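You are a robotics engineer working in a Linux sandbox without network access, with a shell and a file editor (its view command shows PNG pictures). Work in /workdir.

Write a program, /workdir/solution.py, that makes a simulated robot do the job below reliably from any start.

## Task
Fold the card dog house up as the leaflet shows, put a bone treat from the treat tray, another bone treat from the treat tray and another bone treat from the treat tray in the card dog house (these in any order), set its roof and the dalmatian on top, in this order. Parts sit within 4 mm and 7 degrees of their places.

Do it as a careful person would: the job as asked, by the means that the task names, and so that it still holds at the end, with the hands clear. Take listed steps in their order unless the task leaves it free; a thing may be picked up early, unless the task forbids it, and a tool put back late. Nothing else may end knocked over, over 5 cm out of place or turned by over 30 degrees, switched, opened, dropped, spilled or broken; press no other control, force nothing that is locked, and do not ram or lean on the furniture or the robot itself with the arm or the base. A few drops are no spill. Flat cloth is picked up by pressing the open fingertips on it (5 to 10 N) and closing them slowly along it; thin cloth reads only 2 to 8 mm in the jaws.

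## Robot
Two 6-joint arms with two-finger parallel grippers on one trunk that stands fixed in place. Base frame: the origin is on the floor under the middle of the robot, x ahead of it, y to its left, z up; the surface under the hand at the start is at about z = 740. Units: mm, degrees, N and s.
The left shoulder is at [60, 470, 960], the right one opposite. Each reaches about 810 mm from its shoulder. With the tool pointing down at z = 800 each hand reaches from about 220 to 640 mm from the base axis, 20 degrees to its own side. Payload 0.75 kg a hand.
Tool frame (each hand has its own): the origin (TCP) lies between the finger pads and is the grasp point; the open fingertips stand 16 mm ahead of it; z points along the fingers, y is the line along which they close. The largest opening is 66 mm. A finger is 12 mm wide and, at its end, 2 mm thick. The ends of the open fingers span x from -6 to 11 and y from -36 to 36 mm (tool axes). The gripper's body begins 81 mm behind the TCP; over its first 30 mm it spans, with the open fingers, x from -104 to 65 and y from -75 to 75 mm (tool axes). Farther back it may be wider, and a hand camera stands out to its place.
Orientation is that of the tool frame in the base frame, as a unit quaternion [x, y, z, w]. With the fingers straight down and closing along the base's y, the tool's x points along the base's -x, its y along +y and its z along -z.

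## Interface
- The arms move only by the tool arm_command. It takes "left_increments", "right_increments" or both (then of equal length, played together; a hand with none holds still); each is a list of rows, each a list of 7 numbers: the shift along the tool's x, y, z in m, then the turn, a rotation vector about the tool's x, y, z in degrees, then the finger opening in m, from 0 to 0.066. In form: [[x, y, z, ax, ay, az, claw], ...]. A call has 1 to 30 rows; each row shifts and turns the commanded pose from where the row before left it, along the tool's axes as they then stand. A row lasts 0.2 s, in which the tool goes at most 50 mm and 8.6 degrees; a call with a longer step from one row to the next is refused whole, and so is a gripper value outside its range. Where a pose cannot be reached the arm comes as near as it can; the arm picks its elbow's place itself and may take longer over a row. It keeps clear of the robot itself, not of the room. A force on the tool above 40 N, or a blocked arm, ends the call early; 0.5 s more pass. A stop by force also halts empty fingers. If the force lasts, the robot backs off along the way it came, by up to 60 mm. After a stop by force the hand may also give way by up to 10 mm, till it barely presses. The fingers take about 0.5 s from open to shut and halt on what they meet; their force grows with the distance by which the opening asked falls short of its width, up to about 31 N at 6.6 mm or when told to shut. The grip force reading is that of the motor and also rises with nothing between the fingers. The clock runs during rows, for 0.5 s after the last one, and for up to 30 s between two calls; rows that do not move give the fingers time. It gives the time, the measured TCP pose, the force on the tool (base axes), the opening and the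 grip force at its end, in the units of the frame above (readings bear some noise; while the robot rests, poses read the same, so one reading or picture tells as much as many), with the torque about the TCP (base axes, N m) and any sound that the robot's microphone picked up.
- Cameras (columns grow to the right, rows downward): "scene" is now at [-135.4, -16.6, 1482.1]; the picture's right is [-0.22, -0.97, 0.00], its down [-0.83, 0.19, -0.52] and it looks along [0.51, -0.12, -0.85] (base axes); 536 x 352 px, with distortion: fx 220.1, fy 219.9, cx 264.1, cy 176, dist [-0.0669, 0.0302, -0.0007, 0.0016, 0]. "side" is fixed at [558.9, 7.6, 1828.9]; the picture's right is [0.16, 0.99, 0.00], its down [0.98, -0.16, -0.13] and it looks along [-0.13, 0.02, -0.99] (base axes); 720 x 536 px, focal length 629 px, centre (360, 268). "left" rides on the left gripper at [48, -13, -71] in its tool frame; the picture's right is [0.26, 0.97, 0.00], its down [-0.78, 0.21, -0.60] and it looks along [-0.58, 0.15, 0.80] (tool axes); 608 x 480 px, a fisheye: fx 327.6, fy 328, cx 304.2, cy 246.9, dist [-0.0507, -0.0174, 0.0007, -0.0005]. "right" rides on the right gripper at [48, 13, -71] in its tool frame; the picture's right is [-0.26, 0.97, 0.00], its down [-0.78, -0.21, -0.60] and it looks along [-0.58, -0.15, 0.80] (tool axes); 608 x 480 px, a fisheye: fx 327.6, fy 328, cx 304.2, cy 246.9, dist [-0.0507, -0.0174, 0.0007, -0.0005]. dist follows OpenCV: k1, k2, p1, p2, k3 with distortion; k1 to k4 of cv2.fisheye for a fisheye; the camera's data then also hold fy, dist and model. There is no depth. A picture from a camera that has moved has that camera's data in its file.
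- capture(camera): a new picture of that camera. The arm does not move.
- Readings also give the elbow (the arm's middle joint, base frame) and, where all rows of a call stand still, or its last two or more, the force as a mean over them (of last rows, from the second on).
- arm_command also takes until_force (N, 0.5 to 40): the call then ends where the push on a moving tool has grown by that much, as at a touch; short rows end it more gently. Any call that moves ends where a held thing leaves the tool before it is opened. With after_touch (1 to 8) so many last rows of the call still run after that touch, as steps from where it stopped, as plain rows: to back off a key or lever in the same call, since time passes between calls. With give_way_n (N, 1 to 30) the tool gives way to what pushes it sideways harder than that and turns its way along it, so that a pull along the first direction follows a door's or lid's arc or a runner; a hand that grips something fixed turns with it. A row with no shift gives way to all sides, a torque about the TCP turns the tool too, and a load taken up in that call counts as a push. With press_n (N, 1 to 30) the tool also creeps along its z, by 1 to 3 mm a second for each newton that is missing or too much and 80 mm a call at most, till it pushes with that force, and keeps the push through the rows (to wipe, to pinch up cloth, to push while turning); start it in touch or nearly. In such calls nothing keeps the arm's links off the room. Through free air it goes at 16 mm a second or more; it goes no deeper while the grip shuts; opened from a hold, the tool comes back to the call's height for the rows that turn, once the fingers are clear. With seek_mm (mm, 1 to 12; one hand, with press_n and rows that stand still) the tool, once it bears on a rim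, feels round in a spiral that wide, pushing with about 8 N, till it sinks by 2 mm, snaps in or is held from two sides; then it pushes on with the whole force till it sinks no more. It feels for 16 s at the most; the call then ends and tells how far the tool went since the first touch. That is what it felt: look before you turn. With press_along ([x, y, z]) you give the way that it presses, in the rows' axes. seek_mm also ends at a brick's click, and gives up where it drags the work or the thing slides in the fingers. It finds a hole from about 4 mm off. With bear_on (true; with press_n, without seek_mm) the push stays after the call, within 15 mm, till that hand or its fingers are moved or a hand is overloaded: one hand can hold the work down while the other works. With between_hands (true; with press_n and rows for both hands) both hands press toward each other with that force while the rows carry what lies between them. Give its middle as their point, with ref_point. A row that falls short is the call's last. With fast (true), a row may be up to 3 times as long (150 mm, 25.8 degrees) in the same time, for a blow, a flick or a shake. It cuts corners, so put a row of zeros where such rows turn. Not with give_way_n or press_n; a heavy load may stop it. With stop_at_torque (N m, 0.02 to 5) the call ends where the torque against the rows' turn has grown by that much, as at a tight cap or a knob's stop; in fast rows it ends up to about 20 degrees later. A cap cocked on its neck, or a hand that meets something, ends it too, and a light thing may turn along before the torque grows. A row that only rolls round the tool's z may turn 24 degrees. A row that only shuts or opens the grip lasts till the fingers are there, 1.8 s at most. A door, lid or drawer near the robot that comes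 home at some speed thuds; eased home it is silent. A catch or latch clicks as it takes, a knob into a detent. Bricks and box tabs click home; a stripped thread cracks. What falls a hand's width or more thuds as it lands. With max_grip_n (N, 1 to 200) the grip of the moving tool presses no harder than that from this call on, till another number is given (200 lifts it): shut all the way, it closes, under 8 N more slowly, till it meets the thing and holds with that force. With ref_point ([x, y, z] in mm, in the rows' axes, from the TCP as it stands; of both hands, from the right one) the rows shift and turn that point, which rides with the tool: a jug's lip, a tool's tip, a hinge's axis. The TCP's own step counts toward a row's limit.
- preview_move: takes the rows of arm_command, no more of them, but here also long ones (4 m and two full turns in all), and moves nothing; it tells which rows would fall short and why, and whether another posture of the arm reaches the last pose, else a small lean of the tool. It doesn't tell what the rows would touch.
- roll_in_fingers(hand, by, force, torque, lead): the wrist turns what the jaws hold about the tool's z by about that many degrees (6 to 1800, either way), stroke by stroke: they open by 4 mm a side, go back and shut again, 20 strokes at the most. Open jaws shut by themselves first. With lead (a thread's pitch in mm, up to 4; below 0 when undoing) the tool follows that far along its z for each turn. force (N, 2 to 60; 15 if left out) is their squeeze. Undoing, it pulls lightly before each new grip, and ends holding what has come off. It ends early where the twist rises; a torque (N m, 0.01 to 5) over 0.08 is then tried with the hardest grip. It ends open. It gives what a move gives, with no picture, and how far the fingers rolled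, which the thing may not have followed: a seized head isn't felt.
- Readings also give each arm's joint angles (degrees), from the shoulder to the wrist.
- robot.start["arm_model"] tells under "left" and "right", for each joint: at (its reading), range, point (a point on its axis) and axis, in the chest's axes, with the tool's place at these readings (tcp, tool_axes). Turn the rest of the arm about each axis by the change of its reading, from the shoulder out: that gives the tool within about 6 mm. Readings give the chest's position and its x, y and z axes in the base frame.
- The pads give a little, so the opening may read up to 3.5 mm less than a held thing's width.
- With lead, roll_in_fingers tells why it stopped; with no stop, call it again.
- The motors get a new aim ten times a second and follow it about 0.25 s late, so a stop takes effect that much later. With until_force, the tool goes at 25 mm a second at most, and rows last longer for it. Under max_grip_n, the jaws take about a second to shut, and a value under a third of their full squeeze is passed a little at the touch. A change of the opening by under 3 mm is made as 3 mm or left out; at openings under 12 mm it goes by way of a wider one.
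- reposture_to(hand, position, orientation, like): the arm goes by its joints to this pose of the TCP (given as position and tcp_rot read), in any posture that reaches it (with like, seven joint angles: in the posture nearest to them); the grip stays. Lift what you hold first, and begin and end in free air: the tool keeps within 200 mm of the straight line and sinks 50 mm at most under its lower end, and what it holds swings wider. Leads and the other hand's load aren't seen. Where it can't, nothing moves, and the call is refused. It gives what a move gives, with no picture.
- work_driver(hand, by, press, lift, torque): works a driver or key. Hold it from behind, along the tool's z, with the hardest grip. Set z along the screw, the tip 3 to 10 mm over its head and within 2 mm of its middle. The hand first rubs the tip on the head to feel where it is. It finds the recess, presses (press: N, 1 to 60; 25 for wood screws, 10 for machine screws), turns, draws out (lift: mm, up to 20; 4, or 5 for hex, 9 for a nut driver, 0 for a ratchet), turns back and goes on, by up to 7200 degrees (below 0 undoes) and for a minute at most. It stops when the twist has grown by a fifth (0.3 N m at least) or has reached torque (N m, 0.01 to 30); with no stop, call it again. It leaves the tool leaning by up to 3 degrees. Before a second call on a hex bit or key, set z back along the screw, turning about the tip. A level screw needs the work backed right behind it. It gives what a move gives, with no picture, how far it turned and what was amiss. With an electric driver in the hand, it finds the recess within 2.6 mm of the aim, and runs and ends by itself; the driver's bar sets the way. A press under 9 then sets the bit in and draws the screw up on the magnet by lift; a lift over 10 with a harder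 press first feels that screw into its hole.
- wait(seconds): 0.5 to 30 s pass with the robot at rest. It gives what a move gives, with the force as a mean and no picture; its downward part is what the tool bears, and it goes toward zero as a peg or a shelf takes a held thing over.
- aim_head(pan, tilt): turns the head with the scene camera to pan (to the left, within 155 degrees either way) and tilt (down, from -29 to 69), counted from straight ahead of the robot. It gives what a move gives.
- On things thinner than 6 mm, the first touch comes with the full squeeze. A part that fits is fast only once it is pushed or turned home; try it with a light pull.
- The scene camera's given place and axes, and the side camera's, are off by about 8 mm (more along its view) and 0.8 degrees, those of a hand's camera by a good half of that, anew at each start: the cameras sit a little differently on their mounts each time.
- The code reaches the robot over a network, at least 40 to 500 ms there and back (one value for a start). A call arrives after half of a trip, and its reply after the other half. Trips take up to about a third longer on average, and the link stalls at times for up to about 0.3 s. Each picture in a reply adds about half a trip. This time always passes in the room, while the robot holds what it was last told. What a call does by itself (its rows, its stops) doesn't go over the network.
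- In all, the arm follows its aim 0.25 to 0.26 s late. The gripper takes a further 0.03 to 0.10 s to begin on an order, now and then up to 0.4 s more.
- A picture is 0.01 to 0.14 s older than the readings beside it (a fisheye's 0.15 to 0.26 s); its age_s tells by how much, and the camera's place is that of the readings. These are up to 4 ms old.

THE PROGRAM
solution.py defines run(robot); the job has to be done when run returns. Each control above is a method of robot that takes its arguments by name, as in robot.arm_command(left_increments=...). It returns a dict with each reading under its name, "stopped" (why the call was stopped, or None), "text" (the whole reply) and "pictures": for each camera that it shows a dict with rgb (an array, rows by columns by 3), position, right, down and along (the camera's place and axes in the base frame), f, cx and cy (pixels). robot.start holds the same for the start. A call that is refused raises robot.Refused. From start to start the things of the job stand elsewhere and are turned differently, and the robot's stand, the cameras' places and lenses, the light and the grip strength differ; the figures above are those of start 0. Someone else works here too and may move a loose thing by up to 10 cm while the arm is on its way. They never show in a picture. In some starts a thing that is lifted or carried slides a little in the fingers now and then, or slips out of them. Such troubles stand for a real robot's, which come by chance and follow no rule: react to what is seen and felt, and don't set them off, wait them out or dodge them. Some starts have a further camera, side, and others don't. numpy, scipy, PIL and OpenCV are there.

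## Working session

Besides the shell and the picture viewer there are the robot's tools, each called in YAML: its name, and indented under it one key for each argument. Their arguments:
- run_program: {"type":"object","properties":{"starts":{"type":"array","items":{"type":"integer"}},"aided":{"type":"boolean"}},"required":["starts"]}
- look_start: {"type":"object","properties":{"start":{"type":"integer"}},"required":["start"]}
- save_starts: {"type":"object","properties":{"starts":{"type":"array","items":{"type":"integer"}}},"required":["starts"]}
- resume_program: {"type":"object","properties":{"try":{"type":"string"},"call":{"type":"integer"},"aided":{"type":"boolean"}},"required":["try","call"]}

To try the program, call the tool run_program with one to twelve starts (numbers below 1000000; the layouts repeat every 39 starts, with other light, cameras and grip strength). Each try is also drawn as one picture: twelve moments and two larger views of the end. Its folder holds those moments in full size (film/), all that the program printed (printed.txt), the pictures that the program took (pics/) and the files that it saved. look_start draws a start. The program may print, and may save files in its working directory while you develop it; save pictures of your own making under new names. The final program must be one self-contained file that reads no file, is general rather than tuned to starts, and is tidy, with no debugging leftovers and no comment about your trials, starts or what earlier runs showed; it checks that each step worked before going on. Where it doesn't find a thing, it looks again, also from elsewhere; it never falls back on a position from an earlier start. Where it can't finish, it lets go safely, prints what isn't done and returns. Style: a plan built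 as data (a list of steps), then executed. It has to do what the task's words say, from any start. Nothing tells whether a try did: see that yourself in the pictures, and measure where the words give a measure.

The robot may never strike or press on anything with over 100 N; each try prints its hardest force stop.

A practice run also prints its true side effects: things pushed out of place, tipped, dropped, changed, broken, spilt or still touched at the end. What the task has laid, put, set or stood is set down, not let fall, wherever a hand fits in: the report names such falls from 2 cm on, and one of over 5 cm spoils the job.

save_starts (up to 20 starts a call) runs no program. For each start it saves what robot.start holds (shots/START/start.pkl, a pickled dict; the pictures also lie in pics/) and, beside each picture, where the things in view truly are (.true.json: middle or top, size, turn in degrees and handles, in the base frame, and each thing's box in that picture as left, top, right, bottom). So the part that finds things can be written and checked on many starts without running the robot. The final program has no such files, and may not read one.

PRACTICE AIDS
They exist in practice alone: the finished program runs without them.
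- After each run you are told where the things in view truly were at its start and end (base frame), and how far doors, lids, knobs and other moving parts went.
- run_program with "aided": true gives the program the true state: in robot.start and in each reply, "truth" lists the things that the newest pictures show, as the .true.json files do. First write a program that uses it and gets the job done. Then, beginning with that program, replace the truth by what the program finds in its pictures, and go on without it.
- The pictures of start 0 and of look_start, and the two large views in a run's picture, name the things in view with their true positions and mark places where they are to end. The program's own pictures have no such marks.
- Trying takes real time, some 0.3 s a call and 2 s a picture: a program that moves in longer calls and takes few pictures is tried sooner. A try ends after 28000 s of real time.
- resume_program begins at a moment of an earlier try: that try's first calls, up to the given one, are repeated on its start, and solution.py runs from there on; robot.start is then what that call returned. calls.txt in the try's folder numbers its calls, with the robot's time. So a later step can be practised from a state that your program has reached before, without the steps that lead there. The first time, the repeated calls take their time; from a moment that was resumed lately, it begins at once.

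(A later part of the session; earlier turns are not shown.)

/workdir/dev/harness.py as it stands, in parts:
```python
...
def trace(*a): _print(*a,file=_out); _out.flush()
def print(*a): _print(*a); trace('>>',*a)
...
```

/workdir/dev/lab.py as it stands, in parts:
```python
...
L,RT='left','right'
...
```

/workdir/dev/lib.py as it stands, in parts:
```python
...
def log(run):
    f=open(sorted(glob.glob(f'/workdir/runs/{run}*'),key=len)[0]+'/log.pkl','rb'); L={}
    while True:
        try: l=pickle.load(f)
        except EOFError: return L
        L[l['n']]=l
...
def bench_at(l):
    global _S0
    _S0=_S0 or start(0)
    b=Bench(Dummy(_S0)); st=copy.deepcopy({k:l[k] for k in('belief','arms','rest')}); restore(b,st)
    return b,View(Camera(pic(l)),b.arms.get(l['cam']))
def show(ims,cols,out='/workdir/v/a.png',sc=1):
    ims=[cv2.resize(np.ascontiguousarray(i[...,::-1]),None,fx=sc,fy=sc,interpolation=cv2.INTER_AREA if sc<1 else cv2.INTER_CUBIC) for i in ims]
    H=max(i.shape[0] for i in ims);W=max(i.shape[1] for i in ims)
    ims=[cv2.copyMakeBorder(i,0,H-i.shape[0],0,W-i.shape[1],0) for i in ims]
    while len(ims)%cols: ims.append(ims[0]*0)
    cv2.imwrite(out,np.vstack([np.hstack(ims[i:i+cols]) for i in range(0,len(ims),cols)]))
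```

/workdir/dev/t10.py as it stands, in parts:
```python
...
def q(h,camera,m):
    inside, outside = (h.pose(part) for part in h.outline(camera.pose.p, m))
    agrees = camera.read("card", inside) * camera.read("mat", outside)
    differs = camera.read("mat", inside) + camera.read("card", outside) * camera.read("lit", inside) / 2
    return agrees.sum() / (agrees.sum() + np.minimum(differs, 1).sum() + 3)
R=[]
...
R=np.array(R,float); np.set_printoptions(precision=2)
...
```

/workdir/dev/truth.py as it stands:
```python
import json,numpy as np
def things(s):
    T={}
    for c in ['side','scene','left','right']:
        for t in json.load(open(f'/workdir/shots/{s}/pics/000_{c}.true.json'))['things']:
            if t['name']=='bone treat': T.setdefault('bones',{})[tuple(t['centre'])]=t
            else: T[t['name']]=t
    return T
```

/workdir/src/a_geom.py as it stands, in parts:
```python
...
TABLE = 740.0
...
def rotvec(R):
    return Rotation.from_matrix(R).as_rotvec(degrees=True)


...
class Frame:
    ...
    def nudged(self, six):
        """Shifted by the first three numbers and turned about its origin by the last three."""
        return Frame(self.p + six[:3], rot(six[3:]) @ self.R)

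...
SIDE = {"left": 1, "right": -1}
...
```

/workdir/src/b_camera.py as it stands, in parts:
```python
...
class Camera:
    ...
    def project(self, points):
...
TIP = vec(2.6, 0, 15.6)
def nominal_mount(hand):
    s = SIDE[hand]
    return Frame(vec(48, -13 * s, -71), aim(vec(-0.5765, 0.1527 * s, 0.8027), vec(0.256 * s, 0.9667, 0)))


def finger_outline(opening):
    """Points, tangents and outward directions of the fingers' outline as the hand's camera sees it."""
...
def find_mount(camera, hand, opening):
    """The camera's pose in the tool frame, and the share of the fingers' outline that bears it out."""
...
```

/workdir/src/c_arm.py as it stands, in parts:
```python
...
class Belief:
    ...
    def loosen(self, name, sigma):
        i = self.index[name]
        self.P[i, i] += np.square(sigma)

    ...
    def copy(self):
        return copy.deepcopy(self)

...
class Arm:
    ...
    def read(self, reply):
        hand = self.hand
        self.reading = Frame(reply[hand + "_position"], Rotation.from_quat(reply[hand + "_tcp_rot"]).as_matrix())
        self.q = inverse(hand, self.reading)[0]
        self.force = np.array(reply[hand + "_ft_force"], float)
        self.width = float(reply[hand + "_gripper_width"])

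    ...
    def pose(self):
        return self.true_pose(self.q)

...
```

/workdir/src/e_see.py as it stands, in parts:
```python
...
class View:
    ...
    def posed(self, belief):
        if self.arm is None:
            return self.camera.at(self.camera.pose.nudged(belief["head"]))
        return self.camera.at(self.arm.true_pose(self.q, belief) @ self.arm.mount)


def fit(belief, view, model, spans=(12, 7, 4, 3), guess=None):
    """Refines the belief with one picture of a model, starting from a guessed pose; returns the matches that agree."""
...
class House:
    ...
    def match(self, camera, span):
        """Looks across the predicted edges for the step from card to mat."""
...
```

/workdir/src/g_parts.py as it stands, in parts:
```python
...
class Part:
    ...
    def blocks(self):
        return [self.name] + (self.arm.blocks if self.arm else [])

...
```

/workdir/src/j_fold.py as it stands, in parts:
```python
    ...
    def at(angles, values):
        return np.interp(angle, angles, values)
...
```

run_program:
  starts: [52,60,62,63,59,64]
  aided: true

```text
start 52: the program ran to its end; ended at 249 s after 124 calls; force stops 0; side effects: none; picture: runs/044_start52/film.png
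truly, at the start (base frame, mm): card dog house middle [290.0, -76.0, 741.0], turned 150.0 degrees; bone treat middle [460.0, 207.0, 753.0], turned -143.0 degrees; card dog house inside top [288.0, -79.0, 742.0], turned 150.0 degrees; bone treat middle [433.0, 263.0, 753.0], turned -150.0 degrees; bone treat middle [406.0, 319.0, 753.0], turned -157.0 degrees; red dog house roof middle [403.0, -289.0, 793.0], turned 56.0 degrees; stamped dalmatian middle [278.0, -328.0, 804.0], turned -106.0 degrees; card dog house left inner wall middle [422.0, -154.0, 741.0], turned to 0.0 degrees (shut 90.0, open 0.0); card dog house left back ear middle [330.0, -192.0, 741.0], turned to 0.0 degrees (shut 90.0, open 0.0); card dog house left wall top middle [398.0, -139.0, 741.0], turned to 0.0 degrees (shut 90.0, open 0.0); card dog house left outer wall middle [374.0, -125.0, 741.0], turned to -0.0 degrees (shut 90.0, open 0.0); roof holder middle [353.0, -349.0, 754.0], turned -106.0 degrees; card dog house left front ear middle [411.0, -54.0, 741.0], turned to -0.0 degrees (shut 90.0, open 0.0); card dog house back gable middle [241.0, -160.0, 741.0], turned to 0.0 degrees (shut 90.0, open 0.0); card dog house front gable middle [340.0, 8.0, 741.0], turned to -0.0 degrees (shut 90.0, open 0.0); card dog house right front ear middle [251.0, 40.0, 741.0], turned to 0.0 degrees (shut 90.0, open 0.0)
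truly, at the end (base frame, mm): card dog house middle [375.0, -22.0, 741.0], turned 9.0 degrees; bone treat middle [460.0, 207.0, 753.0], turned -143.0 degrees; card dog house inside top [374.0, -19.0, 742.0], turned 9.0 degrees; bone treat middle [433.0, 263.0, 753.0], turned -150.0 degrees; bone treat middle [406.0, 319.0, 753.0], turned -157.0 degrees; red dog house roof middle [410.0, -287.0, 792.0], turned 53.0 degrees; stamped dalmatian middle [278.0, -328.0, 804.0], turned -106.0 degrees; roof holder middle [353.0, -349.0, 754.0], turned -106.0 degrees; treat tray middle [433.0, 263.0, 746.0], turned -150.0 degrees; card dog house left front ear middle [294.0, -98.0, 766.0], turned to -13.2 degrees (shut 90.0, open 0.0); card dog house front gable middle [384.0, -77.0, 783.0], turned to 91.0 degrees (shut 90.0, open 0.0); card dog house left inner wall middle [224.0, -48.0, 741.0], turned to 0.0 degrees (shut 90.0, open 0.0); card dog house back gable middle [366.0, 31.0, 783.0], turned to 92.3 degrees (shut 90.0, open 0.0); card dog house left back ear middle [274.0, 24.0, 766.0], turned to -17.1 degrees (shut 90.0, open 0.0); card dog house left wall top middle [251.0, -43.0, 741.0], turned to 0.7 degrees (shut 90.0, open 0.0)
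truly, parts that move: card dog house left inner wall turns from 90 (shut) to 0 (open) degrees: 0 at the start, 0 to 0 on the way, 0 at the end; card dog house left back ear turns from 90 (shut) to 0 (open) degrees: 0 at the start, -34.4 to 0.5 on the way, -17.1 at the end; card dog house left wall top turns from 90 (shut) to 0 (open) degrees: 0 at the start, 0 to 0.7 on the way, 0.7 at the end; card dog house left outer wall turns from 90 (shut) to 0 (open) degrees: -0 at the start, -0.1 to 3 on the way, -0 at the end; card dog house left front ear turns from 90 (shut) to 0 (open) degrees: -0 at the start, -27.5 to -0 on the way, -13.2 at the end; card dog house back gable turns from 90 (shut) to 0 (open) degrees: 0 at the start, 0 to 154.6 on the way, 92.3 at the end; card dog house front gable turns from 90 (shut) to 0 (open) degrees: -0 at the start, -0 to 152.5 on the way, 91 at the end; card dog house right front ear turns from 90 (shut) to 0 (open) degrees: 0 at the start, -27.5 to 1.3 on the way, -13.2 at the end
All steps are done.

start 60: the program ran to its end; ended at 291 s after 145 calls; force stops 0; side effects: none; picture: runs/044_start60/film.png
truly, at the start (base frame, mm): card dog house middle [449.0, -22.0, 741.0], turned -26.0 degrees; bone treat middle [561.0, 237.0, 753.0], turned -157.0 degrees; card dog house inside top [451.0, -18.0, 742.0], turned -26.0 degrees; bone treat middle [540.0, 295.0, 753.0], turned -164.0 degrees; bone treat middle [581.0, 178.0, 753.0], turned -150.0 degrees; red dog house roof middle [543.0, -301.0, 792.0], turned -98.0 degrees; stamped dalmatian middle [453.0, -387.0, 804.0], turned -88.0 degrees; card dog house left back ear middle [401.0, 92.0, 741.0], turned to 0.0 degrees (shut 90.0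, open 0.0); card dog house left inner wall middle [312.0, 46.0, 741.0], turned to -0.0 degrees (shut 90.0, open 0.0); card dog house left wall top middle [337.0, 34.0, 741.0], turned to -0.0 degrees (shut 90.0, open 0.0); card dog house left outer wall middle [362.0, 21.0, 741.0], turned to 0.0 degrees (shut 90.0, open 0.0); card dog house left front ear middle [331.0, -53.0, 741.0], turned to -0.0 degrees (shut 90.0, open 0.0); card dog house front gable middle [406.0, -109.0, 741.0], turned to -0.0 degrees (shut 90.0, open 0.0); card dog house back gable middle [492.0, 66.0, 741.0], turned to -0.0 degrees (shut 90.0, open 0.0); card dog house right front ear middle [497.0, -135.0, 741.0], turned to 0.0 degrees (shut 90.0, open 0.0); card dog house right outer wall middle [536.0, -64.0, 741.0], turned to 0.0 degrees (shut 90.0, open 0.0)
truly, at the end (base frame, mm): card dog house middle [408.0, -30.0, 741.0], turned -171.0 degrees; bone treat middle [561.0, 237.0, 753.0], turned -157.0 degrees; card dog house inside top [409.0, -34.0, 742.0], turned -171.0 degrees; bone treat middle [540.0, 295.0, 753.0], turned -164.0 degrees; bone treat middle [581.0, 178.0, 753.0], turned -150.0 degrees; red dog house roof middle [543.0, -301.0, 792.0], turned -98.0 degrees; stamped dalmatian middle [453.0, -387.0, 804.0], turned -88.0 degrees; roof holder middle [531.0, -383.0, 754.0], turned -88.0 degrees; card dog house right back ear middle [327.0, -105.0, 766.0], turned to -12.8 degrees (shut 90.0, open 0.0); card dog house back gable middle [417.0, -84.0, 783.0], turned to 90.7 degrees (shut 90.0, open 0.0); card dog house right inner wall middle [257.0, -55.0, 742.0], turned to 0.0 degrees (shut 90.0, open 0.0); card dog house right wall top middle [285.0, -50.0, 741.0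], turned to 1.3 degrees (shut 90.0, open 0.0); treat tray middle [561.0, 237.0, 746.0], turned -157.0 degrees; card dog house right outer wall middle [313.0, -46.0, 741.0], turned to -0.0 degrees (shut 90.0, open 0.0)
truly, parts that move: card dog house left back ear turns from 90 (shut) to 0 (open) degrees: 0 at the start, -27.2 to 0.3 on the way, -12.8 at the end; card dog house left inner wall turns from 90 (shut) to 0 (open) degrees: -0 at the start, -0 to -0 on the way, -0 at the end; card dog house left wall top turns from 90 (shut) to 0 (open) degrees: -0 at the start, -0 to 1.4 on the way, 1.3 at the end; card dog house left outer wall turns from 90 (shut) to 0 (open) degrees: 0 at the start, -3.8 to 3 on the way, 0 at the end; card dog house left front ear turns from 90 (shut) to 0 (open) degrees: -0 at the start, -27.5 to 3 on the way, -13.3 at the end; card dog house front gable turns from 90 (shut) to 0 (open) degrees: -0 at the start, -0.1 to 153.1 on the way, 91.4 at the end; card dog house back gable turns from 90 (shut) to 0 (open) degrees: -0 at the start, -0 to 152.1 on the way, 90.7 at the end; card dog house right front ear turns from 90 (shut) to 0 (open) degrees: 0 at the start, -27.5 to 0.7 on the way, -13.3 at the end
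Trying to raise the first gable: the house is not where it was
All steps are done.

start 62: the program ran to its end; ended at 261 s after 122 calls; force stops 0; side effects: none; picture: runs/044_start62/film.png
truly, at the start (base frame, mm): card dog house middle [446.0, 55.0, 741.0], turned -112.0 degrees; bone treat middle [409.0, 349.0, 753.0], turned 108.0 degrees; card dog house inside top [450.0, 54.0, 742.0], turned -112.0 degrees; bone treat middle [471.0, 357.0, 753.0], turned 101.0 degrees; bone treat middle [533.0, 365.0, 753.0], turned 94.0 degrees; red dog house roof middle [436.0, -319.0, 792.0], turned -84.0 degrees; stamped dalmatian middle [283.0, -298.0, 804.0], turned -110.0 degrees; card dog house left front ear middle [406.0, 171.0, 741.0], turned to -0.0 degrees (shut 90.0, open 0.0); card dog house right front ear middle [337.0, -1.0, 741.0], turned to 0.0 degrees (shut 90.0, open 0.0); card dog house right inner wall middle [390.0, -87.0, 741.0], turned to -0.0 degrees (shut 90.0, open 0.0); card dog house front gable middle [356.0, 91.0, 741.0], turned to -0.0 degrees (shut 90.0, open 0.0); card dog house right wall top middle [400.0, -61.0, 741.0], turned to -0.0 degrees (shut 90.0, open 0.0); card dog house right outer wall middle [410.0, -35.0, 741.0], turned to 0.0 degrees (shut 90.0, open 0.0); card dog house left wall top middle [493.0, 172.0, 741.0], turned to -0.0 degrees (shut 90.0, open 0.0); card dog house left outer wall middle [482.0, 145.0, 741.0], turned to 0.0 degrees (shut 90.0, open 0.0); card dog house left inner wall middle [503.0, 197.0, 741.0], turned to -0.0 degrees (shut 90.0, open 0.0)
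truly, at the end (base frame, mm): card dog house middle [401.0, 19.0, 741.0], turned 8.0 degrees; bone treat middle [409.0, 349.0, 753.0], turned 108.0 degrees; card dog house inside top [401.0, 23.0, 742.0], turned 8.0 degrees; bone treat middle [471.0, 357.0, 753.0], turned 101.0 degrees; bone treat middle [533.0, 365.0, 753.0], turned 94.0 degrees; red dog house roof middle [436.0, -319.0, 792.0], turned -84.0 degrees; stamped dalmatian middle [283.0, -298.0, 804.0], turned -110.0 degrees; roof holder middle [357.0, -324.0, 754.0], turned -110.0 degrees; treat tray middle [471.0, 357.0, 746.0], turned 101.0 degrees; card dog house left back ear middle [302.0, 68.0, 766.0], turned to -13.2 degrees (shut 90.0, open 0.0); card dog house back gable middle [394.0, 74.0, 783.0], turned to 91.1 degrees (shut 90.0, open 0.0); card dog house left front ear middle [318.0, -53.0, 765.0], turned to -10.7 degrees (shut 90.0, open 0.0)
truly, parts that move: card dog house left front ear turns from 90 (shut) to 0 (open) degrees: -0 at the start, -23.9 to -0 on the way, -10.7 at the end; card dog house right front ear turns from 90 (shut) to 0 (open) degrees: 0 at the start, -23.9 to 1.2 on the way, -10.8 at the end; card dog house right inner wall turns from 90 (shut) to 0 (open) degrees: -0 at the start, -0 to -0 on the way, 0 at the end; card dog house front gable turns from 90 (shut) to 0 (open) degrees: -0 at the start, -0 to 151 on the way, 89.9 at the end; card dog house right wall top turns from 90 (shut) to 0 (open) degrees: -0 at the start, -0 to 1.1 on the way, 1.1 at the end; card dog house right outer wall turns from 90 (shut) to 0 (open) degrees: 0 at the start, -0.1 to 2.2 on the way, 0 at the end; card dog house left wall top turns from 90 (shut) to 0 (open) degrees: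 -0 at the start, -0 to 1.6 on the way, 0.9 at the end; card dog house left outer wall turns from 90 (shut) to 0 (open) degrees: 0 at the start, -0.1 to 3.1 on the way, -0 at the end
All steps are done.

start 63: the program ran to its end; ended at 248 s after 112 calls; force stops 0; side effects: none; picture: runs/044_start63/film.png
truly, at the start (base frame, mm): card dog house middle [368.0, 122.0, 741.0], turned 103.0 degrees; bone treat middle [428.0, 378.0, 753.0], turned 73.0 degrees; card dog house inside top [364.0, 121.0, 742.0], turned 103.0 degrees; bone treat middle [368.0, 392.0, 753.0], turned 80.0 degrees; bone treat middle [308.0, 407.0, 753.0], turned 87.0 degrees; red dog house roof middle [433.0, -268.0, 792.0], turned 165.0 degrees; stamped dalmatian middle [280.0, -270.0, 804.0], turned -73.0 degrees; card dog house left inner wall middle [404.0, -27.0, 741.0], turned to -0.0 degrees (shut 90.0, open 0.0); card dog house left wall top middle [397.0, 0.0, 741.0], turned to -0.0 degrees (shut 90.0, open 0.0); card dog house left back ear middle [311.0, 13.0, 741.0], turned to 0.0 degrees (shut 90.0, open 0.0); card dog house left outer wall middle [390.0, 28.0, 741.0], turned to 0.0 degrees (shut 90.0, open 0.0); card dog house left front ear middle [468.0, 50.0, 741.0], turned to -0.0 degrees (shut 90.0, open 0.0); card dog house back gable middle [273.0, 99.0, 741.0], turned to -0.0 degrees (shut 90.0, open 0.0); roof holder middle [355.0, -247.0, 754.0], turned -73.0 degrees; treat tray middle [368.0, 392.0, 746.0], turned 80.0 degrees; card dog house right inner wall middle [332.0, 271.0, 741.0], turned to -0.0 degrees (shut 90.0, open 0.0)
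truly, at the end (base frame, mm): card dog house middle [380.0, 84.0, 741.0], turned 10.0 degrees; bone treat middle [428.0, 378.0, 753.0], turned 73.0 degrees; card dog house inside top [379.0, 88.0, 742.0], turned 10.0 degrees; bone treat middle [368.0, 392.0, 753.0], turned 80.0 degrees; bone treat middle [308.0, 407.0, 753.0], turned 87.0 degrees; red dog house roof middle [433.0, -268.0, 792.0], turned 165.0 degrees; stamped dalmatian middle [280.0, -270.0, 804.0], turned -73.0 degrees; treat tray middle [368.0, 392.0, 746.0], turned 80.0 degrees; roof holder middle [355.0, -247.0, 754.0], turned -73.0 degrees; card dog house back gable middle [370.0, 138.0, 783.0], turned to 91.2 degrees (shut 90.0, open 0.0); card dog house left back ear middle [278.0, 129.0, 766.0], turned to -13.3 degrees (shut 90.0, open 0.0); card dog house right back ear middle [460.0, 160.0, 766.0], turned to -13.3 degrees (shut 90.0, open 0.0); card dog house left outer wall middle [284.0, 68.0, 741.0], turned to -0.0 degrees (shut 90.0, open 0.0); card dog house left wall top middle [256.0, 63.0, 741.0], turned to 0.9 degrees (shut 90.0, open 0.0); card dog house left inner wall middle [229.0, 58.0, 741.0], turned to 0.0 degrees (shut 90.0, open 0.0)
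truly, parts that move: card dog house left inner wall turns from 90 (shut) to 0 (open) degrees: -0 at the start, -0 to -0 on the way, 0 at the end; card dog house left wall top turns from 90 (shut) to 0 (open) degrees: -0 at the start, -0 to 0.9 on the way, 0.9 at the end; card dog house left back ear turns from 90 (shut) to 0 (open) degrees: 0 at the start, -27.5 to 0.8 on the way, -13.3 at the end; card dog house left outer wall turns from 90 (shut) to 0 (open) degrees: 0 at the start, -0.1 to 2.3 on the way, -0 at the end; card dog house left front ear turns from 90 (shut) to 0 (open) degrees: -0 at the start, -26.7 to -0 on the way, -12.5 at the end; card dog house back gable turns from 90 (shut) to 0 (open) degrees: -0 at the start, -0 to 152.8 on the way, 91.2 at the end; card dog house right inner wall turns from 90 (shut) to 0 (open) degrees: -0 at the start, -0 to -0 on the way, -0 at the end; card dog house right wall top turns from 90 (shut) to 0 (open) degrees: -0 at the start, -0 to 2.1 on the way, 1.1 at the end
All steps are done.

start 59: the program ran to its end; ended at 249 s after 113 calls; force stops 0; side effects: none; picture: runs/044_start59/film.png
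truly, at the start (base frame, mm): card dog house middle [426.0, 144.0, 741.0], turned -55.0 degrees; bone treat middle [399.0, 433.0, 753.0], turned 59.0 degrees; card dog house inside top [430.0, 147.0, 742.0], turned -55.0 degrees; bone treat middle [344.0, 462.0, 753.0], turned 66.0 degrees; bone treat middle [289.0, 491.0, 753.0], turned 73.0 degrees; red dog house roof middle [470.0, -292.0, 792.0], turned 91.0 degrees; stamped dalmatian middle [298.0, -247.0, 804.0], turned -78.0 degrees; card dog house left inner wall middle [339.0, 270.0, 741.0], turned to -0.0 degrees (shut 90.0, open 0.0); card dog house left wall top middle [355.0, 247.0, 741.0], turned to -0.0 degrees (shut 90.0, open 0.0); card dog house left outer wall middle [371.0, 224.0, 741.0], turned to 0.0 degrees (shut 90.0, open 0.0); treat tray middle [344.0, 462.0, 746.0], turned 66.0 degrees; card dog house left back ear middle [440.0, 267.0, 741.0], turned to 0.0 degrees (shut 90.0, open 0.0); card dog house front gable middle [346.0, 89.0, 741.0], turned to -0.0 degrees (shut 90.0, open 0.0); card dog house right front ear middle [413.0, 22.0, 741.0], turned to 0.0 degrees (shut 90.0, open 0.0); card dog house left front ear middle [307.0, 175.0, 741.0], turned to -0.0 degrees (shut 90.0, open 0.0); card dog house right outer wall middle [482.0, 65.0, 741.0], turned to 0.0 degrees (shut 90.0, open 0.0)
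truly, at the end (base frame, mm): card dog house middle [406.0, 93.0, 741.0], turned -170.0 degrees; bone treat middle [399.0, 433.0, 753.0], turned 59.0 degrees; card dog house inside top [406.0, 89.0, 742.0], turned -170.0 degrees; bone treat middle [344.0, 462.0, 753.0], turned 66.0 degrees; bone treat middle [289.0, 491.0, 753.0], turned 73.0 degrees; red dog house roof middle [470.0, -292.0, 792.0], turned 91.0 degrees; stamped dalmatian middle [298.0, -247.0, 804.0], turned -78.0 degrees; treat tray middle [344.0, 462.0, 746.0], turned 66.0 degrees; roof holder middle [374.0, -230.0, 754.0], turned -78.0 degrees; card dog house right front ear middle [304.0, 138.0, 766.0], turned to -13.2 degrees (shut 90.0, open 0.0); card dog house front gable middle [396.0, 147.0, 783.0], turned to 91.3 degrees (shut 90.0, open 0.0); card dog house left front ear middle [486.0, 169.0, 766.0], turned to -13.2 degrees (shut 90.0, open 0.0); card dog house right outer wall middle [310.0, 77.0, 741.0], turned to -0.0 degrees (shut 90.0, open 0.0); card dog house right wall top middle [282.0, 72.0, 741.0], turned to 1.3 degrees (shut 90.0, open 0.0); card dog house right inner wall middle [255.0, 67.0, 742.0], turned to 0.1 degrees (shut 90.0, open 0.0)
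truly, parts that move: card dog house left inner wall turns from 90 (shut) to 0 (open) degrees: -0 at the start, -0 to -0 on the way, -0 at the end; card dog house left wall top turns from 90 (shut) to 0 (open) degrees: -0 at the start, -0 to 1.8 on the way, 1.2 at the end; card dog house left outer wall turns from 90 (shut) to 0 (open) degrees: 0 at the start, -0.1 to 3.2 on the way, -0 at the end; card dog house left back ear turns from 90 (shut) to 0 (open) degrees: 0 at the start, -27.5 to 1.3 on the way, -13.2 at the end; card dog house front gable turns from 90 (shut) to 0 (open) degrees: -0 at the start, -0 to 152.9 on the way, 91.3 at the end; card dog house right front ear turns from 90 (shut) to 0 (open) degrees: 0 at the start, -27.5 to 0.6 on the way, -13.2 at the end; card dog house left front ear turns from 90 (shut) to 0 (open) degrees: -0 at the start, -27.5 to 3 on the way, -13.2 at the end; card dog house right outer wall turns from 90 (shut) to 0 (open) degrees: 0 at the start, -0.1 to 3.1 on the way, -0 at the end
All steps are done.

start 64: the program ran to its end; ended at 314 s after 133 calls; force stops 0; side effects: none; picture: runs/044_start64/film.png
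truly, at the start (base frame, mm): card dog house middle [439.0, 36.0, 741.0], turned 62.0 degrees; bone treat middle [514.0, 325.0, 753.0], turned 48.0 degrees; card dog house inside top [435.0, 38.0, 742.0], turned 62.0 degrees; bone treat middle [557.0, 281.0, 753.0], turned 41.0 degrees; bone treat middle [470.0, 369.0, 753.0], turned 55.0 degrees; red dog house roof middle [511.0, -438.0, 792.0], turned 123.0 degrees; stamped dalmatian middle [392.0, -390.0, 804.0], turned -80.0 degrees; card dog house right back ear middle [411.0, 155.0, 741.0], turned to 0.0 degrees (shut 90.0, open 0.0); card dog house left inner wall middle [368.0, -100.0, 741.0], turned to -0.0 degrees (shut 90.0, open 0.0); card dog house left wall top middle [381.0, -75.0, 741.0], turned to -0.0 degrees (shut 90.0, open 0.0); card dog house back gable middle [352.0, 81.0, 741.0], turned to -0.0 degrees (shut 90.0, open 0.0); card dog house left outer wall middle [394.0, -50.0, 741.0], turned to 0.0 degrees (shut 90.0, open 0.0); card dog house left back ear middle [325.0, -9.0, 741.0], turned to 0.0 degrees (shut 90.0, open 0.0); card dog house right outer wall middle [484.0, 122.0, 741.0], turned to 0.0 degrees (shut 90.0, open 0.0); card dog house right wall top middle [497.0, 147.0, 741.0], turned to -0.0 degrees (shut 90.0, open 0.0); card dog house right inner wall middle [510.0, 172.0, 741.0], turned to -0.0 degrees (shut 90.0, open 0.0)
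truly, at the end (base frame, mm): card dog house middle [446.0, 36.0, 741.0], turned -172.0 degrees; bone treat middle [514.0, 325.0, 753.0], turned 48.0 degrees; card dog house inside top [446.0, 32.0, 742.0], turned -172.0 degrees; bone treat middle [557.0, 281.0, 753.0], turned 41.0 degrees; bone treat middle [470.0, 369.0, 753.0], turned 55.0 degrees; red dog house roof middle [511.0, -438.0, 792.0], turned 123.0 degrees; stamped dalmatian middle [392.0, -390.0, 804.0], turned -80.0 degrees; roof holder middle [469.0, -376.0, 754.0], turned -80.0 degrees; treat tray middle [514.0, 325.0, 746.0], turned 48.0 degrees; card dog house right front ear middle [346.0, 84.0, 766.0], turned to -13.0 degrees (shut 90.0, open 0.0); card dog house front gable middle [438.0, 91.0, 783.0], turned to 90.8 degrees (shut 90.0, open 0.0); card dog house right back ear middle [363.0, -37.0, 766.0], turned to -13.2 degrees (shut 90.0, open 0.0)
truly, parts that move: card dog house right back ear turns from 90 (shut) to 0 (open) degrees: 0 at the start, -27.5 to 0 on the way, -13.2 at the end; card dog house left inner wall turns from 90 (shut) to 0 (open) degrees: -0 at the start, -0 to -0 on the way, 0 at the end; card dog house left wall top turns from 90 (shut) to 0 (open) degrees: -0 at the start, -0 to 1.4 on the way, 1.3 at the end; card dog house back gable turns from 90 (shut) to 0 (open) degrees: -0 at the start, -0 to 153.1 on the way, 91.4 at the end; card dog house left outer wall turns from 90 (shut) to 0 (open) degrees: 0 at the start, -0.1 to 3.1 on the way, -0 at the end; card dog house left back ear turns from 90 (shut) to 0 (open) degrees: 0 at the start, -27.5 to 0.6 on the way, -13.2 at the end; card dog house right outer wall turns from 90 (shut) to 0 (open) degrees: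 0 at the start, -0.1 to 3.1 on the way, -0 at the end; card dog house right wall top turns from 90 (shut) to 0 (open) degrees: -0 at the start, -0 to 1.5 on the way, 1.3 at the end
All steps are done.
```

```bash
cd /workdir; for s in 52 59 60 62 63 64; do echo == $s; grep  "bear\|measure ('gable\|>>\|look" runs/044_start$s/trace.txt | sed -E 's/corr \[ *[-0-9.]+ +[-0-9.]+ +/corr /; s/push.*//; s/ e[-+][-+] [-0-9]+\/[-0-9]+//g; s/ [to][-+] [-0-9]+\/[-0-9]+//g' | cut -c1-110; done
```

```text
== 52
  #36 bear r corr -4.3] F [ 3.  3. 17.] 
  #45 bear l corr -6. ] F [-3.  4.  5.] 
  #48 measure ('gable', 1) 10.4 [6.] err [-4.9  3.5 -0.3] g+ 6/5
  #58 bear l corr -6.2] F [-5.  7.  8.] 
  #67 measure ('gable', 1) 0.7 [87.] err [-7.1  8.5  0.7] g+ 87/91
  #67 measure ('gable', 1) 2.4 [93.] err [-1.7  7.3  0.2] g+ 93/91
  #90 bear r corr -4.7] F [ 1. -0. 22.] 
  #100 bear l corr -6.2] F [-4.  6.  7.] 
  #103 measure ('gable', -1) 6.1 [20.] err [-8.6  5.7  0.7] g- 20/21
  #112 bear l corr -5.5] F [-5.  6. 12.] 
  #121 measure ('gable', -1) 2.0 [87.] err [-9.4  8.4  1.6] g- 87/92
  #121 measure ('gable', -1) 0.5 [94.5] err [-4.7  6.9  0.8] g- 94/92
>> All steps are done.
== 59
  #37 bear r corr -1.3] F [ 2.  2. 18.] 
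  #46 bear l corr -0.7] F [-4.  2.  6.] 
  #49 measure ('gable', 1) 10.2 [2.] err [-4.3  0.   0.6] g+ 2/7
  #60 bear l corr -0.8] F [-1.  2.  5.] 
  #69 measure ('gable', 1) 6.7 [91.5] err [-4.5 -2.2 -1. ]
  #69 measure ('gable', 1) 5.8 [91.5] err [-5.1 -2.  -0.4]
  #91 bear r corr -0.9] F [ 1. -6. 18.] 
  #101 bear l corr -0.1] F [-3.  4.  6.] 
  #110 measure ('gable', -1) 5.1 [91.5] err [-3.7 -1.9 -0.6]
  #110 measure ('gable', -1) 6.5 [91.5] err [-4.2 -2.2 -0.6]
>> All steps are done.
== 60
  #26 bear r corr -2.7] F [ 1. -2. 20.] 
>> Trying to raise the first gable: the house is not where it was
  #37 measure ('gable', 1) 16.1 [0.] err [ 0.7 -5.7 -0.6] 
  #37 measure ('gable', 1) 16.2 [4.5] err [-0.3 -3.2 -0.6] g+ 4/1
  #57 bear r corr -2.6] F [ 1. -3. 22.] 
  #65 bear l corr -5.1] F [-7.  8.  8.] 
  #68 measure ('gable', 1) 11.5 [12.] err [-1.9  1.5  1.2] g+ 12/7
  #79 bear l corr -5.1] F [-5.  6.  8.] 
  #88 measure ('gable', 1) 4.8 [93.] err [-1.9  3.4  0.8] g+ 93/91
  #88 measure ('gable', 1) 6.8 [91.5] err [-1.6  1.   0.3]
  #123 bear r corr -4.1] F [-2. -4. 21.] 
  #133 bear l corr -5.2] F [-4.  5. 10.] 
  #142 measure ('gable', -1) 4.8 [94.5] err [-2.7  2.4  0.8] g- 94/92
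  #142 measure ('gable', -1) 6.2 [93.] err [-1.7  0.6  0.4] g- 93/92
>> All steps are done.
== 62
  #37 bear r corr -1.7] F [-1. -4. 22.] 
  #47 bear l corr -2. ] F [-5.  4.  6.] 
  #50 measure ('gable', 1) 5.6 [20.] err [-1.4  5.1  0.9] g+ 20/20
  #61 bear l corr -1.8] F [1. 0. 9.] 
  #70 measure ('gable', 1) 4.2 [93.] err [-2.7  7.   0.7] g+ 93/90
  #70 measure ('gable', 1) 7.0 [90.] err [-1.1  3.7  0.7]
  #102 bear r corr -1.1] F [ 1. -4. 22.] 
  #110 bear l corr -0.8] F [-8.  8. 10.] 
  #119 measure ('gable', -1) 2.1 [94.5] err [-1.5  9.8  1.3] g- 94/91
  #119 measure ('gable', -1) 5.9 [91.5] err [-1.1  3.6  0.4]
>> All steps are done.
== 63
  #37 bear r corr -0.3] F [ 3.  4. 18.] 
  #47 bear l corr -1.5] F [-3.  3.  2.] 
  #50 measure ('gable', 1) 6.7 [6.] err [-10.4   0.6   0.1] g+ 6/7
  #59 bear l corr -1.1] F [-4.  2.  2.] 
  #68 measure ('gable', 1) 5.0 [91.5] err [-10.6   1.2  -0. ]
  #68 measure ('gable', 1) 6.6 [91.5] err [-10.3  -0.2  -0.1]
  #90 bear r corr -0.] F [-1. -4. 21.] 
  #100 bear l corr -0.5] F [-8.  6. 11.] 
  #109 measure ('gable', -1) 5.4 [93.] err [-10.9   2.2   1. ] g- 93/91
  #109 measure ('gable', -1) 7.1 [91.5] err [-9.3  0.2  0.4]
>> All steps are done.
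== 64
  #36 bear r corr -0.3] F [-1. -4. 20.] 
  #44 bear l corr -0.7] F [-4.  5. 12.] 
  #47 measure ('gable', 1) 10.7 [24.] err [2.5 0.3 1.1] g+ 24/19
  #58 bear l corr -0.3] F [-10.   9.  14.] 
  #67 measure ('gable', 1) 6.1 [93.] err [ 3.3 -1.5  0.3] g+ 93/92
  #67 measure ('gable', 1) 4.9 [91.5] err [ 2.2 -3.2  0.4]
  #98 bear r corr 0.6] F [ 1. -2. 21.] 
  #107 bear l corr -0.2] F [-2.  3. 10.] 
  #110 measure ('gable', -1) 11.1 [26.] err [ 3.  -0.2  1.1] g- 26/20
  #121 bear l corr -0.6] F [-6.  5.  6.] 
  #130 measure ('gable', -1) 5.5 [93.] err [ 3.3 -0.8  0.2] g- 93/91
  #130 measure ('gable', -1) 6.2 [91.5] err [ 3.3 -3.1  0. ]
>> All steps are done.
```

```bash
cd /workdir && cat > dev/t32.py <<'EOF'
exec(open('/workdir/dev/lib.py').read())
import re
for s in (52,60,62,59,63,64):
    run='044_start%d'%s; L=log(run); tr=open('/workdir/runs/%s/trace.txt'%run).read()
    for h in SIDE:
        m=re.findall(r'#(\d+) bear %s corr \[\s*\S+\s+\S+\s+(\S+?)\s*\]'%h[0],tr); n0,c=int(m[0][0]),float(m[0][1])
        n=max(k for k in L if k<n0 and L[k]['cam']==h); b,v=bench_at(L[n]); a=b.arms[h]; nom=nominal_mount(h)
        v.q=a.q.copy(); bel=b.belief; b.belief.loosen('house',[2,2,1.2]); fit(bel,v,b.house); z1=a.pose(TIP)[2]; c1=v.posed(bel).pose
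        # free fit
        bel.loosen(a.blocks[1],[10,10,10,3,3,3]); fit(bel,v,b.house); z2=a.pose(TIP)[2]; c2=v.posed(bel).pose
        pts,seen,nn=b.house.match(v.posed(bel),3); r=np.sum((v.posed(bel).project(pts())-seen)*nn,1)
        print(s,h[0],'corr',c,'mount',a.mount.p-nom.p,rotvec(a.mount.R@nom.R.T),'f',v.camera.f,'cam z %.1f'%(c1.p[2]-TABLE),'free dz %.1f'%(z2-z1),'drot',rotvec(c2.R@c1.R.T),'n',len(r),'med %.2f mad %.2f'%(np.median(r),np.median(abs(r))),'errz %.1f'%bel[a.blocks[0]][14])
EOF
python3 dev/t32.py
```

```text
52 l corr -6.0 mount [-0.9 -2.9 -2.8] [-0.5 -0.   0.4] f [327.6 328. ] cam z 116.9 free dz 3.0 drot [0.  0.7 0.1] n 95 med -0.00 mad 0.21 errz 4.9
52 r corr -4.3 mount [-3.2  4.6  5.2] [-0.2 -0.3  0.2] f [327.6 328. ] cam z 103.4 free dz 2.3 drot [-0.1  0.7 -0.5] n 101 med -0.05 mad 0.20 errz 1.4
60 l corr -5.1 mount [ 2.2  5.5 -0.6] [ 0.2 -0.9  0.2] f [327.6 328. ] cam z 114.5 free dz 1.2 drot [-0.   0.3 -0. ] n 114 med 0.00 mad 0.22 errz 3.2
60 r corr -2.7 mount [ 1.8  3.8 -3.4] [-0.1 -0.7 -0.1] f [327.6 328. ] cam z 101.6 free dz 0.2 drot [0.  0.1 0. ] n 101 med -0.02 mad 0.11 errz -1.5
62 l corr -2.0 mount [-4.3  2.2 -2.7] [ 0.  -0.3 -0.1] f [327.6 328. ] cam z 115.0 free dz 0.5 drot [0.  0.1 0.1] n 100 med -0.02 mad 0.20 errz 1.2
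62 r corr -1.7 mount [-2.2 -7.6 11.6] [ 0.2 -0.5 -0.1] f [327.6 328. ] cam z 86.1 free dz 0.9 drot [-0.1  0.2 -0.2] n 107 med -0.04 mad 0.19 errz -1.1
59 l corr -0.7 mount [0.8 4.3 3.6] [-0.5 -0.4 -0.2] f [327.6 328. ] cam z 107.3 free dz 0.0 drot [0. 0. 0.] n 104 med -0.00 mad 0.22 errz 0.5
59 r corr -1.3 mount [-1.1  0.9  1.4] [-0.1 -0.1 -0.3] f [327.6 328. ] cam z 95.7 free dz 0.2 drot [-0.   0.1 -0.1] n 97 med -0.02 mad 0.15 errz 0.8
63 l corr -1.5 mount [ 5.7 -1.6 -3.4] [ 0.1 -0.3  0.1] f [327.6 328. ] cam z 113.9 free dz -0.1 drot [-0.2  0.1 -0. ] n 100 med 0.02 mad 0.23 errz 1.0
63 r corr -0.3 mount [-9.4  0.6  9.3] [-0.1 -0.6  0.2] f [327.6 328. ] cam z 96.5 free dz 0.2 drot [-0.1  0.1  0.1] n 51 med 0.02 mad 0.16 errz 0.7
64 l corr -0.7 mount [-3.4  3.   1.3] [-0.3 -0.3 -0.1] f [327.6 328. ] cam z 110.3 free dz -0.1 drot [-0.1  0.  -0. ] n 110 med 0.03 mad 0.21 errz 0.4
64 r corr -0.3 mount [ 4.2  0.2 -2.4] [ 0.3 -0.4  0. ] f [327.6 328. ] cam z 97.7 free dz -0.0 drot [-0. -0.  0.] n 128 med -0.04 mad 0.15 errz -1.2
```

```bash
cd /workdir && cat > dev/t33.py <<'EOF'
exec(open('/workdir/dev/lib.py').read())
for s in map(int,sys.argv[1:]):
    run='044_start%d'%s; L=log(run)
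    for h in SIDE:
        data=[]
        for n in [k for k in L if L[k]['cam']==h and 'look' in L[k]['tag'] and k<62]:
            b,v=bench_at(L[n]); a=b.arms[h]; bel=b.belief; bel.loosen('house',[2,2,1.2]); fit(bel,v,b.house)
            bel.loosen(a.blocks[1],[10,10,10,3,3,3]); fit(bel,v,b.house)
            pts,seen,nn=b.house.match(v.posed(bel),4); data.append((v.posed(bel),pts(),seen,nn,n))
        def res(x,free):
            out=[]
            for i,(c,P,seen,nn,n) in enumerate(data):
                c2=c.at(c.pose.nudged(x[6+6*i:12+6*i])); y=x[:6]*free
                c2.f=c.f*(1+y[0]/100); c2.centre=c.centre+y[1:3]; c2.k=c.k+np.r_[y[3]/100,y[4]/100,0,0]
                out.append(np.sum((c2.project(P)-seen)*nn,1)-y[5])
            return np.r_[np.concatenate(out),x[:6]*0.01]
        for free in ([0,0,0,0,0,0],[0,0,0,0,0,1],[1,0,0,0,0,1],[1,1,1,1,0,1]):
            r=least_squares(res,np.zeros(6+6*len(data)),args=(np.array(free),),loss='cauchy',f_scale=0.5)
            print(s,h[0],len(data),'cost %.1f/%d'%(r.cost,len(r.fun)),np.round(r.x[:6],2).tolist(),'dz',r.x[8::6],'z',np.array([d[0].pose.p[2]-740 for d in data]).round())
EOF
python3 dev/t33.py 52 60 59
```

```text
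52 l 6 cost 28.6/686 [0.0, 0.0, 0.0, 0.0, 0.0, 0.0] dz [-0.1  0.   0.   0.2 -0.  -0. ] z [239. 238. 237. 121. 232. 119.]
52 l 6 cost 27.2/686 [0.0, 0.0, 0.0, 0.0, 0.0, -0.39] dz [ 0.6  0.8  0.6  0.   0.5 -0.2] z [239. 238. 237. 121. 232. 119.]
52 l 6 cost 24.7/686 [-0.7, -0.0, -0.0, -0.0, 0.0, -0.47] dz [-1.6 -1.  -1.8 -1.3 -1.5 -0.9] z [239. 238. 237. 121. 232. 119.]
52 l 6 cost 21.1/686 [-0.56, -4.88, 0.31, -0.24, 0.0, -0.55] dz [-0.4 -0.  -1.1 -0.9 -0.8 -0.3] z [239. 238. 237. 121. 232. 119.]
52 r 4 cost 30.2/498 [0.0, 0.0, 0.0, 0.0, 0.0, 0.0] dz [-0.  -0.1 -0.  -0. ] z [224. 233. 221. 106.]
52 r 4 cost 29.4/498 [0.0, 0.0, 0.0, 0.0, 0.0, -0.26] dz [0.3 0.4 0.4 0.1] z [224. 233. 221. 106.]
52 r 4 cost 29.4/498 [0.02, -0.0, 0.0, 0.0, 0.0, -0.26] dz [0.4 0.5 0.5 0.1] z [224. 233. 221. 106.]
52 r 4 cost 28.3/498 [-0.13, 2.1, -0.93, -0.22, -0.0, -0.22] dz [-0.2 -0.8 -0.2 -0.2] z [224. 233. 221. 106.]
60 l 5 cost 28.0/563 [0.0, 0.0, 0.0, 0.0, 0.0, 0.0] dz [-0.3 -3.6 -0.  -0.1  0.5] z [243. 224. 240. 237. 116.]
60 l 5 cost 27.5/563 [0.0, 0.0, 0.0, 0.0, 0.0, -0.22] dz [ 0.4 -3.5  0.4  0.2  0.3] z [243. 224. 240. 237. 116.]
60 l 5 cost 26.8/563 [-0.54, -0.0, 0.0, 0.0, -0.0, -0.29] dz [-1.3 -4.4 -1.1 -1.1 -0.9] z [243. 224. 240. 237. 116.]
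60 l 5 cost 25.0/563 [-0.93, -2.72, -5.26, -0.59, 0.0, -0.23] dz [-2.9 -5.6 -2.6 -2.3 -1.2] z [243. 224. 240. 237. 116.]
60 r 6 cost 39.1/733 [0.0, 0.0, 0.0, 0.0, 0.0, 0.0] dz [-0.1  0.1 -0.  -0.1  0.1 -0. ] z [238. 220. 102. 238. 223. 100.]
60 r 6 cost 38.8/733 [0.0, 0.0, 0.0, 0.0, 0.0, -0.16] dz [0.2 0.4 0.  0.2 0.5 0. ] z [238. 220. 102. 238. 223. 100.]
60 r 6 cost 38.6/733 [-0.24, -0.0, 0.0, 0.0, -0.0, -0.16] dz [-0.5 -0.2 -0.3 -0.5 -0.  -0.2] z [238. 220. 102. 238. 223. 100.]
60 r 6 cost 38.0/733 [0.24, 0.06, -1.27, -0.26, 0.0, -0.14] dz [ 0.1  0.3 -0.1  0.3  0.4 -0.1] z [238. 220. 102. 238. 223. 100.]
59 l 6 cost 45.9/780 [0.0, 0.0, 0.0, 0.0, 0.0, 0.0] dz [-0.  -0.1  0.   0.4  0.1  0.3] z [234. 230. 229. 107. 225. 107.]
59 l 6 cost 44.9/780 [0.0, 0.0, 0.0, 0.0, 0.0, -0.26] dz [0.5 0.4 0.5 0.2 0.3 0.1] z [234. 230. 229. 107. 225. 107.]
59 l 6 cost 43.4/780 [-0.5, 0.0, 0.0, 0.0, 0.0, -0.32] dz [-0.9 -0.7 -1.2 -0.8 -1.4 -0.8] z [234. 230. 229. 107. 225. 107.]
59 l 6 cost 42.5/780 [-0.55, -1.44, -2.09, -0.24, 0.0, -0.32] dz [-2.  -1.6 -1.5 -0.8 -1.6 -0.8] z [234. 230. 229. 107. 225. 107.]
59 r 4 cost 20.4/473 [0.0, 0.0, 0.0, 0.0, 0.0, 0.0] dz [-0.   0.1  0.1 -0. ] z [253. 244. 225.  96.]
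59 r 4 cost 17.4/473 [0.0, 0.0, 0.0, 0.0, 0.0, -0.93] dz [1.8 1.5 1.4 0.3] z [253. 244. 225.  96.]
59 r 4 cost 17.4/473 [-0.2, 0.0, -0.0, -0.0, -0.0, -0.98] dz [1.3 1.1 1.  0.1] z [253. 244. 225.  96.]
59 r 4 cost 16.2/473 [-1.07, 5.25, -1.63, -0.19, 0.0, -0.86] dz [-0.7 -0.6 -0.2 -0.4] z [253. 244. 225.  96.]
```

```bash
cd /workdir && cat > dev/t34.py <<'EOF'
exec(open('/workdir/dev/lib.py').read())
ims=[]
for s in (52,60,59,64):
    L=log('044_start%d'%s); h='left'; n=min(k for k in L if L[k]['cam']==h); b,v=bench_at(L[n]); a=b.arms[h]
    m,q=find_mount(v.camera,h,a.width); print(s,a.width,m.p-nominal_mount(h).p,'%.2f'%q)
    n=[k for k in L if L[k]['cam']==h and 'lift_gable' in L[k]['tag']][1]; b2,v2=bench_at(L[n])
    for vv,w in ((v,a.width),(v2,b2.arms[h].width)):
        im=cv2.resize(vv.camera.rgb,None,fx=2,fy=2,interpolation=cv2.INTER_CUBIC); im=np.clip(255*(im/255.)**0.6,0,255).astype(np.uint8)
        for p in vv.camera.at(m).project(finger_outline(w)[0]): cv2.circle(im,tuple((p*2+0.5).round().astype(int)),1,(255,0,0),-1)
        ims.append(im[300:900,150:1150])
show(ims,2,sc=0.8)
EOF
python3 dev/t34.py
```

```text
52 65.9 [-0.9 -2.9 -2.8] 0.98
60 66.0 [ 2.2  5.5 -0.6] 1.00
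59 66.0 [0.8 4.3 3.6] 0.99
64 66.0 [-3.4  3.   1.3] 0.98
```

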